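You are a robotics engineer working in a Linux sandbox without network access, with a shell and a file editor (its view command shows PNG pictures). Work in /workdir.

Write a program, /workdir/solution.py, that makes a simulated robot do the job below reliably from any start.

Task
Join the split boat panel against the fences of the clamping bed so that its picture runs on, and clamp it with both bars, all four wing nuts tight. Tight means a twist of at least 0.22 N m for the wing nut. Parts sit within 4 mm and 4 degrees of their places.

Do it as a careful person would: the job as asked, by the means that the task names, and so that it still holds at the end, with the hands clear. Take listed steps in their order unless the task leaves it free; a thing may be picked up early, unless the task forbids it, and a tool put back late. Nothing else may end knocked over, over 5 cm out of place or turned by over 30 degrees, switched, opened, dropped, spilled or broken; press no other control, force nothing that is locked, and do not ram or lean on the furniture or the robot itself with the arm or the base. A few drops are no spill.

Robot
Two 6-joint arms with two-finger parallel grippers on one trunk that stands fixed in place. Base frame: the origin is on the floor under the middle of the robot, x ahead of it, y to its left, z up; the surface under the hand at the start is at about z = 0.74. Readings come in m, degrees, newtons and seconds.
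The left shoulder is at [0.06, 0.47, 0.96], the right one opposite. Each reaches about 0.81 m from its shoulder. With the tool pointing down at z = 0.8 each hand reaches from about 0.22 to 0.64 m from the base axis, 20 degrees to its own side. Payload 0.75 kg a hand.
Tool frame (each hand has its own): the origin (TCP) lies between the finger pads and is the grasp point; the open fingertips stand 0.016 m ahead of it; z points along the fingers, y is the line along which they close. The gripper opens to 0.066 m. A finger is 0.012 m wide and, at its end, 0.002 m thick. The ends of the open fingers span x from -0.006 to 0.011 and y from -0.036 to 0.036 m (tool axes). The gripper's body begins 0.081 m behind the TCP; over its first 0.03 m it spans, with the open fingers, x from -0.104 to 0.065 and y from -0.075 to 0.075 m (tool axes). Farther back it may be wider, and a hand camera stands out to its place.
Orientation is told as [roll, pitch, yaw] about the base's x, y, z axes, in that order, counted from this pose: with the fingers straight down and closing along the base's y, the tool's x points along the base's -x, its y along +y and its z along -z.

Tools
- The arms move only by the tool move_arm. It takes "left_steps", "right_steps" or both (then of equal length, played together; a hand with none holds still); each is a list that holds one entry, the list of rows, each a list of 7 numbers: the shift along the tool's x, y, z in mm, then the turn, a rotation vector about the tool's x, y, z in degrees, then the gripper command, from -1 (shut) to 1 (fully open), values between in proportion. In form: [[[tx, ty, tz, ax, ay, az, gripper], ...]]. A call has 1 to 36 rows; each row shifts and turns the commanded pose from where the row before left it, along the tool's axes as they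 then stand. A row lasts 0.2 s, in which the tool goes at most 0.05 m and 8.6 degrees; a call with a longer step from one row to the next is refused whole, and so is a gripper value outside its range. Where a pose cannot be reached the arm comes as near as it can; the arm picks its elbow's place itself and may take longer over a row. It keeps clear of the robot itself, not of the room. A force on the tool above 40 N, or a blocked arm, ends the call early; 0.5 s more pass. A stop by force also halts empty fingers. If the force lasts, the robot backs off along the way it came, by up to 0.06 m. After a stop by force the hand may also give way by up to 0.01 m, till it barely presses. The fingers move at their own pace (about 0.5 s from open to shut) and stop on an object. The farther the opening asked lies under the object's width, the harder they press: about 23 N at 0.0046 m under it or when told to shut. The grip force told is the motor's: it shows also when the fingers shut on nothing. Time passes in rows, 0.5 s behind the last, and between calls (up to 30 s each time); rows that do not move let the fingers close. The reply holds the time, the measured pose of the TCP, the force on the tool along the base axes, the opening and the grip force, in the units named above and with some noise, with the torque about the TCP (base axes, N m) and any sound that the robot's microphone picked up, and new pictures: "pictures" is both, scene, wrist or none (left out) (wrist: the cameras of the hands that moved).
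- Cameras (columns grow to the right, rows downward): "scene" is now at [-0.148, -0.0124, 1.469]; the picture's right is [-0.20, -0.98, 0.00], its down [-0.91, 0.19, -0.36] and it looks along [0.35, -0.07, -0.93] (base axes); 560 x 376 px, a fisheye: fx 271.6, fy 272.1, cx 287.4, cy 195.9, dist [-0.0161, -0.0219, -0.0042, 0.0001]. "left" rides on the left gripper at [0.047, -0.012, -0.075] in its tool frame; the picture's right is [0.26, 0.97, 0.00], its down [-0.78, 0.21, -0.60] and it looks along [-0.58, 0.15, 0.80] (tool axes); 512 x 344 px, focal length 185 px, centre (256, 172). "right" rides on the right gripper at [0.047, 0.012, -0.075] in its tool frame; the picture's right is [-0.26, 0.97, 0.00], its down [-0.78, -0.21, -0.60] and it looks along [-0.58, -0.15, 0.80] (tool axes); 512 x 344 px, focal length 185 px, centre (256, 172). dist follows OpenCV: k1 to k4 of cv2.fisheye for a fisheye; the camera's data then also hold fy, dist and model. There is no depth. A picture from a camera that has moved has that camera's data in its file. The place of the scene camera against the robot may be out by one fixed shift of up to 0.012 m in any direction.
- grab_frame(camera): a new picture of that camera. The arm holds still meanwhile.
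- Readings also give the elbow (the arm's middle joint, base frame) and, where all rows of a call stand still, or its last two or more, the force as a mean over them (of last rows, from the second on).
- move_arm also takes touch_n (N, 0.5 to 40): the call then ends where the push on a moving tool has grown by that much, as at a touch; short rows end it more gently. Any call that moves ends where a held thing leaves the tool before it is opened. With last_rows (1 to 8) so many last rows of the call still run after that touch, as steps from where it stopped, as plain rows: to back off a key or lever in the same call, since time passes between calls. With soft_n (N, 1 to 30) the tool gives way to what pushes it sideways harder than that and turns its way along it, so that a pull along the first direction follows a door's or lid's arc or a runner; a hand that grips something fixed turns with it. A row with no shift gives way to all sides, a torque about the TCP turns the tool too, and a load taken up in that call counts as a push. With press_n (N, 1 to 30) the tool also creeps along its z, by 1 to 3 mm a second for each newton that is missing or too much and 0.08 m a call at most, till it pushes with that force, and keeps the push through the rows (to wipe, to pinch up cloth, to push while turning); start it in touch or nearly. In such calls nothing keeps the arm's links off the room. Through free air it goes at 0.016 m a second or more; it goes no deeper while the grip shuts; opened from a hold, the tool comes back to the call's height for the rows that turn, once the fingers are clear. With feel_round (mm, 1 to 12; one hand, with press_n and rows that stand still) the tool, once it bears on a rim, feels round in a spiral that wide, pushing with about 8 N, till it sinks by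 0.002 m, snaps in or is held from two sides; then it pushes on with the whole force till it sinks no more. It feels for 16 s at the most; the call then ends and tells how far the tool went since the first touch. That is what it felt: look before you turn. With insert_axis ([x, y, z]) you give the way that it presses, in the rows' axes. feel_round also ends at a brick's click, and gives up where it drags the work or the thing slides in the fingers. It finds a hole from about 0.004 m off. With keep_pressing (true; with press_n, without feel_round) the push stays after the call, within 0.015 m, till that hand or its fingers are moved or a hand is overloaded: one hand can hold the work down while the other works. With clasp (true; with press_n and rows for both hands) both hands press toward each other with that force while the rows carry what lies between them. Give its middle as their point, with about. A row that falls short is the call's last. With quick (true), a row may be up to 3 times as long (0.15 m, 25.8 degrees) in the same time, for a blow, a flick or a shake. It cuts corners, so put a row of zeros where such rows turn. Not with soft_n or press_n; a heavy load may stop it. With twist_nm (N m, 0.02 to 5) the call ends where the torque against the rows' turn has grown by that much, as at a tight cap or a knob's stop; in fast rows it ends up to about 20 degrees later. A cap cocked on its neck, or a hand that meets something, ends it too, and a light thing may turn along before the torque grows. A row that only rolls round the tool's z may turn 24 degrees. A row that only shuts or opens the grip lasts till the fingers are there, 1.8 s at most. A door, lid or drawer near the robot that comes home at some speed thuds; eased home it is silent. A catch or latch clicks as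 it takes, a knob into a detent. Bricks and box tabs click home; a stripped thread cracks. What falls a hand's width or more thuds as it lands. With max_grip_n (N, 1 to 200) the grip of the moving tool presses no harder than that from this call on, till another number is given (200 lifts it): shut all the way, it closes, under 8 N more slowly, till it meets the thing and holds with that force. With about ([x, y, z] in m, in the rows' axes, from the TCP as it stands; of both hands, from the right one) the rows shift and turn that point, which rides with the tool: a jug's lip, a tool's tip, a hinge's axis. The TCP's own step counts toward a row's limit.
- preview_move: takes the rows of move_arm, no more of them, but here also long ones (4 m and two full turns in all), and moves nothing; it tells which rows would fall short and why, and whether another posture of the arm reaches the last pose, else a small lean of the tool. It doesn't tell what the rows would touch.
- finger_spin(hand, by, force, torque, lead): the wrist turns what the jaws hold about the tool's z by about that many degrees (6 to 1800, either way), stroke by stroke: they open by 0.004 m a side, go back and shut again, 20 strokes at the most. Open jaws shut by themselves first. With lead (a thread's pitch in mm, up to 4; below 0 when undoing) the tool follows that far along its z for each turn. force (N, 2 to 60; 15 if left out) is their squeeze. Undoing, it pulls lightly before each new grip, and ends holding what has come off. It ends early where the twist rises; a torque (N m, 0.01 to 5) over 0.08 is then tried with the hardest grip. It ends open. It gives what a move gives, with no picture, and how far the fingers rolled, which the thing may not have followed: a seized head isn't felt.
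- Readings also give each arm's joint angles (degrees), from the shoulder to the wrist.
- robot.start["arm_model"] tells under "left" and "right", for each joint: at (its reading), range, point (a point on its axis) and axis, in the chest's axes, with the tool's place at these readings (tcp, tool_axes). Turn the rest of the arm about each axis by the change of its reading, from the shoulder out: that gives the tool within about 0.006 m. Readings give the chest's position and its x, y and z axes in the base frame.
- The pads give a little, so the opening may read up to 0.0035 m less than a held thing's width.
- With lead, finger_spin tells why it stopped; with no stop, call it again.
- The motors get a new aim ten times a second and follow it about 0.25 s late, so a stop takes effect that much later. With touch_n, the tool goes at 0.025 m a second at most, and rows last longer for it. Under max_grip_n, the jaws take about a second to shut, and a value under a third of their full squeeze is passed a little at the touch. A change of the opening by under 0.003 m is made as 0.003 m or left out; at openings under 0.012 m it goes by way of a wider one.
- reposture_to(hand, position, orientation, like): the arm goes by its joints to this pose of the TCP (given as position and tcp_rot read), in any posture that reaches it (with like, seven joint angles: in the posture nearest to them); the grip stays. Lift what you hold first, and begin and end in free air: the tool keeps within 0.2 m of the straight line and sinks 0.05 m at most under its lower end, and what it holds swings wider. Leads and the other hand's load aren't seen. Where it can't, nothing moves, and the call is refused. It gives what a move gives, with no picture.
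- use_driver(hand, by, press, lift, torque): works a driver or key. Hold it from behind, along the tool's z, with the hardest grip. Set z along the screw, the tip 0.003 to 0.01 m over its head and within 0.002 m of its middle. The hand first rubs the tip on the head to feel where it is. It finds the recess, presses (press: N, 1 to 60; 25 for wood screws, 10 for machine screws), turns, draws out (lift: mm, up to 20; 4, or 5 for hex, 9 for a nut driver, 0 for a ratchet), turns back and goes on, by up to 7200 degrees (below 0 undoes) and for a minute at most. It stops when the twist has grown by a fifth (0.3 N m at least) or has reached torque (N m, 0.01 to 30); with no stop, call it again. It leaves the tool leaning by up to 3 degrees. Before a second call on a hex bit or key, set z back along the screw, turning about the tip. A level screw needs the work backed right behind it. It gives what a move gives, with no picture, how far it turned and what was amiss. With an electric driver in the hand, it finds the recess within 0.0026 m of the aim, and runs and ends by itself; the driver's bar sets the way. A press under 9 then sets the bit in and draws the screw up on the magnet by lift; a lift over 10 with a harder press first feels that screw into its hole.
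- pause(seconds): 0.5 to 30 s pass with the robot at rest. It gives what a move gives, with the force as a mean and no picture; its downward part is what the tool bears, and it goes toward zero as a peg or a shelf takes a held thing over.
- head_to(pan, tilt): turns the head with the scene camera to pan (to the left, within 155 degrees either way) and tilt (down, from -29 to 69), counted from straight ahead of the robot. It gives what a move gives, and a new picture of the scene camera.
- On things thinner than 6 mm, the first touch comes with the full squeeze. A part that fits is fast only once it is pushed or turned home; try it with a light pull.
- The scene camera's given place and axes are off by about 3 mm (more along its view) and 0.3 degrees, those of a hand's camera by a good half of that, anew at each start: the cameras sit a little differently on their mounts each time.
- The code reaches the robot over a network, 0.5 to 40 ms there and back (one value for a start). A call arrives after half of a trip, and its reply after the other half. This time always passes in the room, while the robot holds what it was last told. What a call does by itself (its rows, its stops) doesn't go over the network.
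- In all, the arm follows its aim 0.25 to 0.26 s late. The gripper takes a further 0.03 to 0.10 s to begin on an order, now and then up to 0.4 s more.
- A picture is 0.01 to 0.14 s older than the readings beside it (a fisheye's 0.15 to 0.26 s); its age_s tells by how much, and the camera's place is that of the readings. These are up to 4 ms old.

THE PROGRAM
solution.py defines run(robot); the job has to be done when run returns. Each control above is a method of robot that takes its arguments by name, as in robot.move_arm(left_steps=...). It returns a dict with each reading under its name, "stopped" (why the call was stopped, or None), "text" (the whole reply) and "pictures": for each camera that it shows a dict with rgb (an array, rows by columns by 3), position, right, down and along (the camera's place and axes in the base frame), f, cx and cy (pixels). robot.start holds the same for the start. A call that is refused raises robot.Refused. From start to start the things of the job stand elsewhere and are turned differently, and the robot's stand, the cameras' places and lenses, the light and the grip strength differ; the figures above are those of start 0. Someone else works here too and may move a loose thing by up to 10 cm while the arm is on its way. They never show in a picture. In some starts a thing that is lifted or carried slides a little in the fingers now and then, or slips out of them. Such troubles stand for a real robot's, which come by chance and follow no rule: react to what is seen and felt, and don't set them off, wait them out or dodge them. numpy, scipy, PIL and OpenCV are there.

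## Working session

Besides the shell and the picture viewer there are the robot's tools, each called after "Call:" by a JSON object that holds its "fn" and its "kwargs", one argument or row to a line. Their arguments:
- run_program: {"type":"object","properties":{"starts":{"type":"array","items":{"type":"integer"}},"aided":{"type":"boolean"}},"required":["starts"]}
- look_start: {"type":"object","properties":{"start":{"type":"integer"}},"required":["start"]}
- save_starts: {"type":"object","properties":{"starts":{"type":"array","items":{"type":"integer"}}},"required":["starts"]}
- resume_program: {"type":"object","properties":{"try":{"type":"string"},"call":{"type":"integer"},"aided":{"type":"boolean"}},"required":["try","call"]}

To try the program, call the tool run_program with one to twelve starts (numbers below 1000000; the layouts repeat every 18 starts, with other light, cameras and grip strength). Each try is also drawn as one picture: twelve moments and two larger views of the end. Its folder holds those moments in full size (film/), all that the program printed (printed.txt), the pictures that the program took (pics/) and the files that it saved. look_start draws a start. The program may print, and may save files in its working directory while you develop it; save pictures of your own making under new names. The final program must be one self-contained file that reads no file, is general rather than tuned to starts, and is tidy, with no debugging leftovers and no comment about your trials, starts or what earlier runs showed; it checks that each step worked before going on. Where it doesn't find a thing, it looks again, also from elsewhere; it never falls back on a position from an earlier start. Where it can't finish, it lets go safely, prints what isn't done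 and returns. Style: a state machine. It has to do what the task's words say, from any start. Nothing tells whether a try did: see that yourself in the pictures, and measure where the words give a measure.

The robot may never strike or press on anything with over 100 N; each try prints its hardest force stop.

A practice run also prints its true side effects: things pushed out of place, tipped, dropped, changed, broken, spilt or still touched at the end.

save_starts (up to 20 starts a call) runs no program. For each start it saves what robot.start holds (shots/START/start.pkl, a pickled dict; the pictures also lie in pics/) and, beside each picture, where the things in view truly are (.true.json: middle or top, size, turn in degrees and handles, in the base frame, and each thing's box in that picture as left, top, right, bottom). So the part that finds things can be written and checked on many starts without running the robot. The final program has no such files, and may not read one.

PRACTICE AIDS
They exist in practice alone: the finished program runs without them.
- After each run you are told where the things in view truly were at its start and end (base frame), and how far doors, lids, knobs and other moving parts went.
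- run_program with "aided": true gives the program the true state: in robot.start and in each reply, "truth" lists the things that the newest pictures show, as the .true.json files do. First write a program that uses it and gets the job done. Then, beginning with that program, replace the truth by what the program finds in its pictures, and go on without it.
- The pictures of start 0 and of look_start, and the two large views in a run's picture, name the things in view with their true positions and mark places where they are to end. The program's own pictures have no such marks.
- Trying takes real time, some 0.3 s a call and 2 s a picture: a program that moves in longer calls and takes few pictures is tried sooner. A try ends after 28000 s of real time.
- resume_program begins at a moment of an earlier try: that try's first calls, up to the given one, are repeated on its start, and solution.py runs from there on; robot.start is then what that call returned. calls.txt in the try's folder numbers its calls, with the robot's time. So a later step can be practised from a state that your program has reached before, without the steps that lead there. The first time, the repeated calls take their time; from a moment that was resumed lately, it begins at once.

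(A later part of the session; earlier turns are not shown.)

```bash
cd /workdir; wc -l src/*.py; cat solution.py; cat dev/dev.py
```

```text
   115 src/00_head.py
   125 src/10_solids.py
   142 src/20_things.py
   170 src/30_vision.py
    60 src/32_search.py
   156 src/34_find.py
   283 src/40_arm.py
   209 src/50_cell.py
   134 src/55_keep.py
   159 src/60_plan.py
   117 src/65_hands.py
   174 src/70_clamp.py
   227 src/90_job.py
  2071 total
import sys; sys.path.insert(0,'/workdir/dev')
import dev
from dev import *
FORK=np.array([0,0,10])*MM
def then(job):
    h=job.hands
    nut=[n for n in job.nuts if not n.known and n.pose is not None and n.pose[2,3]>0.05][0]
    nut.known=True; nut.pose=level(.055,.115,.067,0)
    arm=h.set_fork(nut)
    lean=lean_of(arm.pose); narrow=fork_opening(arm.pose)
    def hold(opening,z):
        arm.opening=opening
        place=np.array([.055,.115,z+4.5*MM+opening/2*np.sin(lean)+5.5*MM*np.cos(lean)])
        arm.nudge(FORK,place,rest=1)
        if opening<.05: say('     hold',(carry(arm.pose,FORK)-place)/MM,arm.q/DEG,'w',arm.width)
    for stroke in range(14):
        z=max(.067-stroke*.625*MM,.060)
        if stroke<10:
            hold(narrow,z)
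            if arm.roll(STROKE_END-arm.rolled,twist_nm=0.25)['stopped']: break
        else:
            hold(narrow,z)
            while arm.rolled<STROKE_END-5*DEG:
                arm.roll(11*DEG)
                if arm.twist>0.25: break
            if arm.twist>0.25: break
        h.look(arm); say(truth(h,'wing nut'))
        hold(58*MM,z)
        arm.roll(-STROKE_END-arm.rolled)
    h.look(arm); say(truth(h,'wing nut'))
def run(robot):
    dev.CAP.update(troubles=2,time=330)
    dev.start(robot,resume=('021_start41',359),then=then)
"dev-only: tracing and checkpoints around the real program"
from dbg import *
from rec import *
import os
def P(p): return '(%.1f,%.1f,%.1f|%.1f/%.1f)'%(*p[:3,3]/MM,heading(p[:3,0])/DEG,np.arccos(np.clip(p[2,2],-1,1))/DEG)
ROBOT=[None]
def say(*a): r=ROBOT[0]; print('%4d %5.0f'%(r.n,r.t),*a)
def trace(cls,name,before=None,after=None):
    f=getattr(cls,name)
    def g(s,*a,**k):
        if before: before(s,*a,**k)
        r=f(s,*a,**k)
        if after: after(s,r,*a,**k)
        return r
    g.__name__=name; setattr(cls,name,g)
def truth(job,kind):
    r=ROBOT[0]; T=getattr(r,'truth',{}); bed=T.get('clamping bed')
    if not bed: return ''
    b=np.r_[bed[0]['centre'][:2],.752]
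    return ' TRUE '+' '.join('(%d,%d,%d|%d/%d)'%(*np.round((np.array(x['centre'])-b)/MM),x['yaw'],x.get('tilt',0)) for x in T.get(kind,[]))
LAST={}
_fit=sol.fit_pose
def fit_pose(*a,**k):
    f=_fit(*a,**k); LAST['fit']=f; return f
sol.fit_pose=fit_pose
def F(): f=LAST['fit']; return 's%.2f n%d'%(f.share,f.count)
def install():
    trace(Lookout,'identify',after=lambda s,r,v,T:say('identify',*[t.name[:3]+(P(t.pose) if t.known else '?') for t in T]))
    trace(Lookout,'track',after=lambda s,r,t,*a:say('  track',t.name,P(t.pose),F(),truth(s,t.name)))
    trace(Lookout,'register',after=lambda s,r,*a:say('  register',to_six(LAST['fit'].pose)*[1e3,1e3,1e3,57,57,57],F()))
    def mg0(s,arm,*a): LAST['grip']=arm.load.grip
    trace(Lookout,'measure_grip',mg0,lambda s,r,arm,*a:say('  grip change',to_six(shift(*-PAD)@arm.load.grip@inverse(LAST['grip'])@shift(*PAD))*[1e3,1e3,1e3,57,57,57],F(),'w %.1f'%(arm.width/MM),P(arm.pose@arm.load.grip),truth(s,arm.load.name)))
    def pl(s,r,t,g):
        pose=t.pose; out=[]
        for st in r[1]: out.append('%s w%d %d>%d %s'%(st.arm.side[0],st.hold.width/MM,lean_of(pose@st.hold.pose)/DEG,lean_of(st.release@st.hold.pose)/DEG,P(st.release))); pose=st.rest
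        say('plan',t.name,P(t.pose),'%.1f'%r[0],' ; '.join(out))
    trace(Planner,'plan',after=pl)
    trace(Hands,'let_go',lambda s,arm,rest,*a:say('  let go',P(arm.pose@arm.load.grip)))
    trace(Hands,'push',lambda s,t,p,w,d,b:say('push',t.name,w,'%.1f'%(d/MM)),lambda s,r,*a:say('  by',r.side,'lean %d'%(lean_of(r.pose)/DEG)))
    trace(Arm,'settle',after=lambda s,r,g,*a,**k:VERBOSE and say('    settle',(s.pose[:3,3]-g[:3,3])/MM,'%.1f'%(apart(s.pose,g)[1]/DEG)))
    def ck(job):
        for a in job.hands.arms: assert not a.load
        save(job,ROBOT[0],'c%d'%ROBOT[0].n)
    trace(Job,'choose',ck)
    def rec(s):
        say('recover',F()); LAST['troubles']=LAST.get('troubles',0)+1
        if LAST['troubles']>CAP['troubles']: raise RuntimeError('dev cap')
    trace(Job,'recover',rec)
    def late(*a,**k):
        LAST.setdefault('t0',ROBOT[0].t)
        if ROBOT[0].t-LAST['t0']>CAP['time']: raise RuntimeError('dev time cap')
    trace(Cell,'look',late)
    trace(Arm,'take_aim',after=lambda s,r,g,p,*a:VERBOSE and say('    aimed',((s.finely(g,p)-s.q)[3:]*s.linkage.hand/MM)))
    trace(Arm,'dip',lambda s,p,h,*a,**k:LAST.update(z=carry(s.pose,p)),lambda s,r,p,h,*a,**k:VERBOSE and say('    dip from',LAST['z']/MM,'asked %.1f got'%(h/MM),carry(s.pose,p)/MM,'F',s.force,'w %.1f'%(s.width/MM)))
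    trace(Clamper,'guide',after=lambda s,r,arm,poses,*a:say('    guide asked',P(poses[-1]),'got',P(arm.pose@arm.load.grip),'F',arm.force,'tw %.2f'%arm.twist))
    trace(Arm,'roll',after=lambda s,r,a,*b,**k:VERBOSE and say('    roll %.0f -> %.1f lead %.1f tw %.2f'%(a/DEG,s.rolled/DEG,(s.command-s.q)[5]*s.linkage.sense/DEG,s.twist),carry(s.pose,FINGERTIPS)/MM,'w %.1f'%(s.width/MM)))
    trace(Clamper,'find_wings',after=lambda s,r,arm,n:say('  wings',P(n.pose),F(),'lean %d'%(lean_of(arm.pose)/DEG),arm.side,truth(s,n.name)))
    trace(Clamper,'turn_nut',after=lambda s,r,n,t:say('TURNED',stud_under(n),'%.2f'%n.twist))
    trace(Lookout,'follow_bench',after=lambda s,r,m:say('  bench moved',P(m),F(),'now',inverse(s.base)[:2,3]/MM,getattr(ROBOT[0],'truth',{}).get('clamping bed',[{}])[0].get('centre')))
    trace(Arm,'haul',after=lambda s,r,g:say('  hauled',s.side,(s.pose[:3,3]-g[:3,3])/MM,'lean %d'%(lean_of(s.pose)/DEG)))
CAP=dict(troubles=4,time=800)
VERBOSE=True
install()
def start(robot,resume=None,then=None):
    with recorded(robot) as robot:
        ROBOT[0]=robot
        if resume:
            job=load(robot,'/workdir/runs/%s/c%d.ck'%resume); robot.n=resume[1]
            (then or (lambda j:j.run(j.choose)))(job)
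        else: Job(robot).run()
        say('END')
```

```bash
cd /workdir; cat src/00_head.py src/70_clamp.py src/90_job.py
```

```text
"""Join the split boat panel on the clamping bed and clamp it with two bars and four wing nuts.

The program is a state machine (class Job).  Beneath it lie models of the things, a fit of those
models to camera pictures, and a layer that plans and plays moves of the two soft arms.
Poses are 4 x 4 matrices in the bed's frame, in metres; the drawings of the things are in mm.
"""
import functools
import itertools
from dataclasses import dataclass, field

import cv2
import numpy as np
from scipy.optimize import least_squares, linprog
from scipy.spatial.transform import Rotation

MM = 0.001
DEG = np.pi / 180
X, Y, Z = np.eye(3)
ORIGIN = np.eye(4)


# ------------------------------------------------------------------------------------ geometry

def shift(x=0.0, y=0.0, z=0.0):
    """The pose that shifts.  Like turn and level, it makes a table of poses from a table of numbers."""
    pose = np.zeros(np.broadcast(x, y, z).shape + (4, 4)) + ORIGIN
    pose[..., 0, 3], pose[..., 1, 3], pose[..., 2, 3] = x, y, z
    return pose


def turn(axis, angle):
    """The pose that turns about the x, y or z axis (0, 1, 2)."""
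    i, j = (axis + 1) % 3, (axis + 2) % 3
    pose = np.zeros(np.shape(angle) + (4, 4)) + ORIGIN
    pose[..., i, i] = pose[..., j, j] = np.cos(angle)
    pose[..., j, i] = np.sin(angle)
    pose[..., i, j] = -pose[..., j, i]
    return pose


def level(x, y, z, yaw):
    return shift(x, y, z) @ turn(2, yaw)


def to_pose(six):
    """The pose of a shift and a rotation vector."""
    pose = shift(*six[:3])
    pose[:3, :3] = cv2.Rodrigues(np.array(six[3:], float))[0]
    return pose


def to_six(pose):
    return np.r_[pose[:3, 3], Rotation.from_matrix(pose[:3, :3]).as_rotvec()]


def inverse(pose):
    back = np.eye(4)
    back[:3, :3] = pose[:3, :3].T
    back[:3, 3] = -pose[:3, :3].T @ pose[:3, 3]
    return back


def carry(pose, points):
    return np.asarray(points) @ pose[:3, :3].T + pose[:3, 3]


def frame(axes, origin):
    """The pose with the given (nearly orthogonal) axes and origin."""
    u, _, v = np.linalg.svd(np.array(axes, float).T)
    pose = shift(*origin)
    pose[:3, :3] = u @ v
    return pose


def apart(a, b):
    """Distance and angle between two poses."""
    cosine = (np.sum(a[:3, :3] * b[:3, :3]) - 1) / 2
    return np.linalg.norm(a[:3, 3] - b[:3, 3]), np.arccos(np.clip(cosine, -1, 1))


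def blend(a, b, part):
    return a @ to_pose(to_six(inverse(a) @ b) * part)


def unit(vectors):
    return vectors / (np.linalg.norm(vectors, axis=-1, keepdims=True) + 1e-12)


def wrap(angle, period=2 * np.pi):
    return (angle + period / 2) % period - period / 2


def heading(vector):
    return np.arctan2(vector[..., 1], vector[..., 0])


def lean_of(pose):
    """The angle between a pose's z axis and the vertical, up or down."""
    return np.arccos(np.minimum(np.abs(pose[..., 2, 2]), 1))


def every(*choices):
    """All combinations of the choices, one row of numbers for each list."""
    return np.array(list(itertools.product(*choices)), float).T


def box(x0, x1, y0, y1):
    return [(x0, y0), (x1, y0), (x1, y1), (x0, y1)]


def ring(x, y, radius, corners=16):
    angles = np.arange(corners) * 2 * np.pi / corners
    return np.c_[x + radius * np.cos(angles), y + radius * np.sin(angles)]


# ------------------------------------------------------------------------------------ clamping

BAR_TOP = (BED_TOP + 2 * THICK) * MM
UNDERSIDE = -THICK / 2 * MM * Z
TAPS = np.r_[[(0, 0)], ring(0, 0, 1.3, 6)[[0, 3, 1, 4, 2, 5]], ring(0, 0, 2.4, 10)] * MM
FIRST_TURN = np.arange(0, 61, 15) * DEG     # of a nut in the fingers that set it on
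FINGERTIPS = np.array([0, 0, 15.5]) * MM
FORK_OPENING = 28 * MM
FORK_PLAY = 42 * DEG        # from the middle between a nut's wings to the touch of a wing
STROKE_END = np.pi / 2 + FORK_PLAY / 2
SNUG, TIGHT = 0.1, 0.36     # N m


def stud_under(nut):
    """The place of the stud on which a nut sits; None for a loose nut."""
    if nut.known and nut.pose[2, 2] > 0.9 and nut.pose[2, 3] > BAR_TOP - 6 * MM:
        return next((stud for stud in STUDS if np.linalg.norm(nut.pose[:2, 3] / MM - stud) < 5), None)
    return None


def fork_pose(arm, stud, lean):
    """The tool over a stud, leaning away from the shoulder, with the fingertips beside the nut."""
    wings = np.r_[np.multiply(stud, MM), BAR_TOP + 19 * MM]
    tool = aim(wings, heading(wings - arm.shoulder), lean)
    return tool @ shift(z=(14 * MM - 22 * MM * np.sin(lean)) / np.cos(lean) - FINGERTIPS[2])


class Clamper(Hands):
    """Puts the bars and the nuts on the studs, and turns the nuts."""

    def ask_help(self, arm, point):
        """Bring the other hand's camera to look at a point; whether it has a place for that."""
        try:
            self.look_at(self.other(arm), point, 0.18)
        except Trouble:
            return False
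        return True

    def hover(self, arm, goal, helped):
        """Hold the load just over a pose and measure it there."""
        arm.settle(shift(z=6 * MM) @ goal @ inverse(arm.load.grip), 2 * MM)
        self.measure_grip(arm, helped)

    def tap(self, arm, goal, point, depth):
        """Lower the load through a pose, aiming with one of its points; how far that sinks beneath."""
        spot, height = carry(arm.load.grip, point), carry(goal, point)[2]
        arm.take_aim(goal @ inverse(arm.load.grip), spot)
        return height - arm.dip(spot, height - depth)

    def guide(self, arm, poses, speed=4 * MM):
        """Lead the load, which touches something, through those of these poses that are in reach."""
        way = [arm.q]
        for pose in poses:
            q = arm.joints(pose @ inverse(arm.load.grip), 0.0)
            if q is not None and np.abs(q - way[-1]).max() < 90 * DEG:
                way.append(q)
        if arm.play(way, speed, rest=1, touching=True)['stopped']:
            raise Trouble(f'the {arm.load.name} is stuck')

    def lay_on_studs(self, arm, entry):
        """Lower the held bar over its studs from the pose `entry`, in which it meets them."""
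        bar = arm.load
        seat = level(carry(entry, UNDERSIDE)[0], 0, BAR_TOP - THICK / 2 * MM, heading(entry[:3, 0]))
        self.bring(arm, shift(z=20 * MM) @ entry)
        helped = self.ask_help(arm, seat[:3, 3] + (0, np.sign(self.other(arm).shoulder[1]) * 0.1, 0.03))
        for miss in TAPS[:7]:
            self.hover(arm, entry, helped)
            aimed = shift(*miss) @ entry
            self.tap(arm, aimed, UNDERSIDE, 7 * MM)
            for angle in (1, -2, 1):
                arm.roll(angle * DEG, 1 * DEG)
            self.guide(arm, [blend(aimed, seat, part) for part in (0.35, 0.55)])
            if carry(arm.pose @ bar.grip, UNDERSIDE)[2] < (STUD_TOP - 11) * MM:
                self.guide(arm, [blend(aimed, seat, 0.8), shift(z=-2 * MM) @ seat])
                return self.let_go(arm, seat)
            self.guide(arm, [shift(z=12 * MM) @ entry])
        raise Trouble('the bar does not go over its studs')

    def start_nut(self, arm, entry):
        """Set the held nut on a stud's top at the pose `entry` and turn it till the thread catches."""
        nut, stud = arm.load, entry[:3, 3]
        self.bring(arm, shift(z=20 * MM) @ entry)
        for miss in TAPS:
            self.hover(arm, entry, False)
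            self.tap(arm, shift(*miss) @ entry, np.zeros(3), 6 * MM)
            seated = shift(z=-3 * MM) @ arm.pose @ nut.grip
            self.guide(arm, seated @ turn(2, -FIRST_TURN[1:]), 8 * MM)
            low = (arm.pose @ nut.grip)[2, 3]
            if arm.dip(nut.grip[:3, 3], low + 7 * MM) < low + 2.5 * MM:
                arm.dip(nut.grip[:3, 3], low)
                return self.let_go(arm, level(*stud - 2 * MM * Z, heading((arm.pose @ nut.grip)[:3, 0])))
        raise Trouble('the wing nut does not catch on its stud')

    def fork_place(self, stud):
        """The arm and the pose, as upright as may be, in which the fingers can turn a nut like a fork."""
        for lean, arm in itertools.product(np.arange(0, 31, 2) * DEG, sorted(
                self.arms, key=lambda arm: np.linalg.norm(arm.shoulder[:2] / MM - stud))):
            tool = fork_pose(arm, stud, lean)
            if arm.joints(tool, 10 * DEG) is not None and arm.joints(tool @ shift(z=-APPROACH)) is not None:
                return arm, tool
        return None

    def overreach(self, x, lean):
        """How much nearer the board has to come for the hands to lean no more than that over the studs at x."""
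        for distance in range(0, 300, 5):
            places = [self.fork_place((x - distance, y)) for _, y in STUDS[:2]]
            if all(place and lean_of(place[1]) <= lean for place in places):
                break
        return distance * MM

    def slide_board(self, bar, distance):
        """Take a bar that is on its studs by its middle, and slide the work board away from the robot with it."""
        motion = shift(*self.base[:3, 0] * distance)
        options = [(max(arm.strain(pose @ hold.pose) for pose in (bar.pose, motion @ bar.pose)), arm, hold)
                   for arm in self.arms for hold in holds_of(BAR) if hold.firm and not hold.cost]
        _, arm, hold = min(options, key=lambda option: option[0])
        self.grasp(arm, bar, hold)
        start = arm.pose
        arm.haul(motion @ start)
        self.follow_bench(arm.pose @ inverse(start))
        arm.grip(hold.width + 16 * MM)
        self.withdraw(arm)
        self.check_bench()

    def find_wings(self, arm, nut):
        """See that a nut is on its stud, and how its wings stand."""
        view = self.register(arm, self.look(arm))
        x, y = np.multiply(stud_under(nut), MM)
        fits = [fit_pose([view], NUT, level(x, y, BAR_TOP + height * MM, yaw * DEG), belief((1, 1, 2), (2, 2, 15)),
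                         self.placed(nut), (3, 2, 1, 1)) for yaw in range(0, 180, 30) for height in (1, 6)]
        best = max(fits, key=lambda fit: fit.share)
        if best.share < 0.5:
            nut.known, nut.twist = False, 0.0
            raise Trouble('a wing nut is no longer on its stud')
        nut.pose = best.pose

    def set_fork(self, nut):
        """Put the open fingers of a hand between a nut's wings."""
        if not (found := self.fork_place(stud_under(nut))):
            raise Trouble('neither arm can turn a wing nut')
        arm, place = found
        self.call_on(arm).opening = FORK_OPENING
        self.travel(arm, arm.joints(place @ shift(z=-APPROACH) @ turn(2, -135 * DEG), 0.0), rest=2)
        self.find_wings(arm, nut)
        tool = place @ turn(2, wrap(heading(nut.pose[:3, 0] @ place[:3, :3]) + np.pi / 3, np.pi) - np.pi / 3)
        arm.slide(tool @ shift(z=-APPROACH + 10 * MM))
        arm.settle(tool @ shift(z=-32 * MM), 2 * MM)
        arm.settle(tool)
        return arm

    def regrip(self, arm):
        """Take the fingers back round the outside of a nut's wings, for the next stroke."""
        arm.opening = 56 * MM
        arm.roll(-STROKE_END - arm.rolled)
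        arm.grip(FORK_OPENING)

    def turn_nut(self, nut, torque):
        """Turn a nut down stroke by stroke, till it takes that torque."""
        arm = self.set_fork(nut)
        for stroke in range(18):
            idle = arm.twist
            pace = 23 * DEG if stroke < 9 and not nut.twist else 8 * DEG
            if arm.roll(STROKE_END - arm.rolled, pace, twist_nm=SNUG)['stopped']:
                while arm.twist - idle < torque and arm.rolled < STROKE_END + 40 * DEG:
                    arm.roll(3 * DEG, rest=1)
                if arm.twist - idle >= torque:
                    nut.twist = arm.twist - idle
                    arm.roll(-FORK_PLAY)
                    nut.pose = level(*nut.pose[:2, 3], BAR_TOP, heading(arm.pose[:3, 1]) + np.pi / 2)
                    return self.withdraw(arm)
            self.regrip(arm)
        raise Trouble('a wing nut does not come tight')


# ------------------------------------------------------------------------------------- the job

MOST_TROUBLES = 20
BAR_SEATS = (FAR * MM, NEAR * MM)
MOST_DRAW, LEAST_BED_DISTANCE = 0.15, 0.425     # for the board to stay on the table and clear of the robot


def piece_error(piece):
    """A piece's shift from its place and its turn from there."""
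    home = PIECES[piece.name][1]
    return piece.pose[:3, 3] - home[:3, 3], to_six(inverse(home) @ piece.pose)[3:]


def is_joined(piece):
    """Whether a piece is home.  One that has often been pushed and measured may be a little farther off."""
    offset, turned = piece_error(piece)
    limit = min(1.9 + 0.3 * piece.checks, 3.3)
    return np.linalg.norm(offset) < limit * MM and np.linalg.norm(turned) < 0.8 * limit * DEG


def is_in_lane(piece):
    """Whether a piece lies on the bed where pushing will bring it home."""
    offset, turned = piece_error(piece)
    return -30 * MM < offset[0] < 14 * MM and -40 * MM < offset[1] < 3 * MM and abs(offset[2]) < 5 * MM \
        and abs(turned[0]) < 3 * DEG and abs(turned[1]) < 4 * DEG and abs(turned[2]) < 10 * DEG


def is_on_studs(bar, x):
    return bar.known and np.linalg.norm(bar.pose[:2, 3] - (x, 0)) < 4 * MM and abs(bar.pose[0, 0]) < 0.03 \
        and bar.pose[2, 3] < (STUD_TOP + 5) * MM


class Job:
    """The state machine.  Each state is a method that does one step and returns the next state."""

    def __init__(self, robot):
        self.pieces = [Thing(name, model) for name, (model, _) in PIECES.items()]
        self.bars = [Thing('clamping bar', BAR) for _ in BAR_SEATS]
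        self.nuts = [Thing('wing nut', NUT) for _ in STUDS]
        self.hands = Clamper(robot, self.pieces + self.bars + self.nuts)
        self.thing, self.goals, self.pushes, self.troubles = None, [], 0, 0
        self.bed_distance = None    # as it was found

    def run(self, state=None):
        state = state or self.get_ready
        while state:
            try:
                state = state()
            except Trouble as trouble:
                print(f'Trouble: {trouble}.')
                self.troubles += 1
                state = self.recover if self.troubles <= MOST_TROUBLES else None

    def get_ready(self):
        self.hands.find_bench()
        self.hands.survey(self.hands.things, self.hands.calibrate())
        self.bed_distance = self.hands.bed_distance
        return self.choose

    def choose(self):
        """Pick the next step from what is known."""
        return self.next_for_pieces() or self.next_for_bars() or self.next_for_nuts(NEAR) \
            or self.next_for_nuts(FAR) or self.next_for_board() or self.finish

    def next_for_pieces(self):
        for self.thing in self.pieces:
            if not self.thing.known:
                return self.search
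            if not is_joined(self.thing):
                return self.push_piece if is_in_lane(self.thing) and self.pushes < 6 else self.lay_piece
            if not self.thing.close:
                return self.check_pieces
        return None

    def next_for_bars(self):
        loose = [bar for bar in self.bars if not any(is_on_studs(bar, x) for x in BAR_SEATS)]
        for x in BAR_SEATS:
            for self.thing in self.bars:
                if is_on_studs(self.thing, x):
                    break
            else:
                self.goals = [([level(x, 0, STUD_TOP * MM, yaw * DEG) @ turn(0, tilt * DEG) @ shift(*-UNDERSIDE)],
                               (tilt / 5) ** 2) for yaw in (90, -90) for tilt in range(-24, 25, 3)]
                return self.pick(loose, self.lay_bar)
            if not self.thing.close:
                return self.check_bar
        return None

    def next_for_nuts(self, x):
        """The nuts of one bar are both run down before either is tightened."""
        pair = [nut for nut in self.nuts if stud_under(nut) and stud_under(nut)[0] == x]
        if len(pair) == 2 and all(nut.twist >= TIGHT for nut in pair):
            return None
        if self.hands.overreach(x, 11 * DEG) and self.room_to_draw() > 15 * MM:
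            return self.draw_board
        for _, y in STUDS[:2]:
            if (x, y) not in map(stud_under, pair):
                self.goals = [(level(x * MM, y * MM, STUD_TOP * MM, yaw * DEG - FIRST_TURN), 0) for yaw in range(0, 360, 15)]
                loose = [nut for nut in self.nuts if not stud_under(nut)]
                return self.pick([nut for nut in loose if nut.known and nut.pose[1, 3] * y > 0] or loose, self.put_nut)
        self.thing, mate = sorted(pair, key=lambda nut: nut.twist)
        return self.tighten_nut if mate.twist else self.run_nut_down

    def next_for_board(self):
        return self.return_board if abs(self.bed_distance - self.hands.bed_distance) > 20 * MM else None

    def room_to_draw(self):
        """How much nearer the work board may come."""
        return self.hands.bed_distance - max(self.bed_distance - MOST_DRAW, LEAST_BED_DISTANCE)

    def near_bar(self):
        return min(self.bars, key=lambda bar: bar.pose[0, 3])

    def pick(self, things, state):
        """Of like things, go on with the one that is easiest to bring to the goals."""
        self.thing = min(things, key=lambda thing: self.hands.plan(thing, self.goals)[0] if thing.known else 1e3)
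        return self.search if not self.thing.known else state if self.thing.close else self.inspect

    def search(self):
        self.hands.search(self.thing)
        return self.choose

    def inspect(self):
        self.hands.inspect(self.thing, 0.15 if self.thing.model is NUT else 0.22)
        return self.choose

    def fetch(self):
        """Take the thing up.  Returns the transfer if it goes to a goal; a relay is finished here."""
        _, steps = self.hands.plan(self.thing, self.goals)
        if not steps:
            raise Trouble(f'neither arm can bring the {self.thing.name} to its place')
        step = steps[0]
        self.hands.take(step.arm, self.thing, step.hold)
        if step.rest is None:
            return step
        self.hands.bring(step.arm, shift(z=HOVER) @ step.release)
        self.hands.set_down(step.arm, step.release, step.rest)
        return None

    def lay_piece(self):
        home = PIECES[self.thing.name][1]
        self.goals = [([shift(-6 * MM, -gap * MM) @ home], gap / 30) for gap in (14, 20, 27)]
        if step := self.fetch():
            self.hands.bring(step.arm, shift(z=HOVER) @ step.release)
            self.hands.set_down(step.arm, step.release, step.release, 8 * MM * X)
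            self.pushes = self.thing.checks = 0
        return self.choose

    def push_piece(self):
        piece, (offset, turned) = self.thing, piece_error(self.thing)
        outline = piece.model.solids[0].rings[0] * (1, 1, 0)
        if offset[0] > 2 * MM and self.pushes:
            self.hands.push(piece, outline[2:].mean(0), -X, offset[0] + 3 * MM, 0)
        elif -offset[0] > max(2 * MM, 0.4 * -offset[1]) or (-offset[0] > -offset[1] and abs(turned[2]) < 1 * DEG):
            self.hands.push(piece, outline[:2].mean(0), X, -offset[0], (2 + self.pushes) * MM)
        else:
            self.hands.push(piece, outline[1:3].mean(0), Y, -offset[1], (2 + self.pushes) * MM)
        self.pushes += 1
        return self.check_pieces

    def check_pieces(self):
        laid = [piece for piece in self.pieces if piece.known and is_in_lane(piece) or piece is self.thing]
        for piece in laid:
            piece.pose = level(*piece.pose[:2, 3], PIECES[piece.name][1][2, 3], heading(piece.pose[:3, 0]))
            piece.checks += 1
        self.hands.check(laid, (4, 4, 0.15), (0.2, 0.1, 3))
        return self.choose

    def lay_bar(self):
        if step := self.fetch():
            self.hands.lay_on_studs(step.arm, step.release)
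            if self.near_bar() is self.thing:
                self.unsettle()
        return self.choose

    def check_bar(self):
        self.hands.check([self.thing], (2, 2, 6), (2, 3, 1))
        return self.choose

    def put_nut(self):
        if step := self.fetch():
            self.hands.start_nut(step.arm, step.release)
        return self.choose

    def run_nut_down(self):
        self.hands.turn_nut(self.thing, SNUG)
        return self.choose

    def tighten_nut(self):
        self.hands.turn_nut(self.thing, TIGHT)
        return self.choose

    def draw_board(self):
        """Draw the work nearer, so that the hands can stand upright over the far studs."""
        self.hands.slide_board(self.near_bar(), -min(self.hands.overreach(FAR, 5 * DEG), self.room_to_draw()))
        self.unsettle()
        return self.choose

    def return_board(self):
        self.hands.slide_board(self.near_bar(), self.bed_distance - 4 * MM - self.hands.bed_distance)
        return self.choose

    def unsettle(self):
        """The loose things have to be looked at again."""
        clamped = any(nut.twist for nut in self.nuts)
        for thing in self.nuts if clamped else self.nuts + self.pieces:
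            thing.close = False

    def finish(self):
        for arm in self.hands.arms:
            self.hands.park(arm)

    def recover(self):
        hands, state = self.hands, self.choose if self.bed_distance else self.get_ready
        for arm in hands.arms:
            if arm.load and arm.width < 4 * MM:
                hands.placed()
                arm.load.known, arm.load, state = False, None, self.search
            if arm.load:
                hands.put_aside(arm)
            elif arm.room(arm.q, hands.obstacles(arm)) < 12 * MM:
                hands.withdraw(arm)
        return state


def run(robot):
    Job(robot).run()
```

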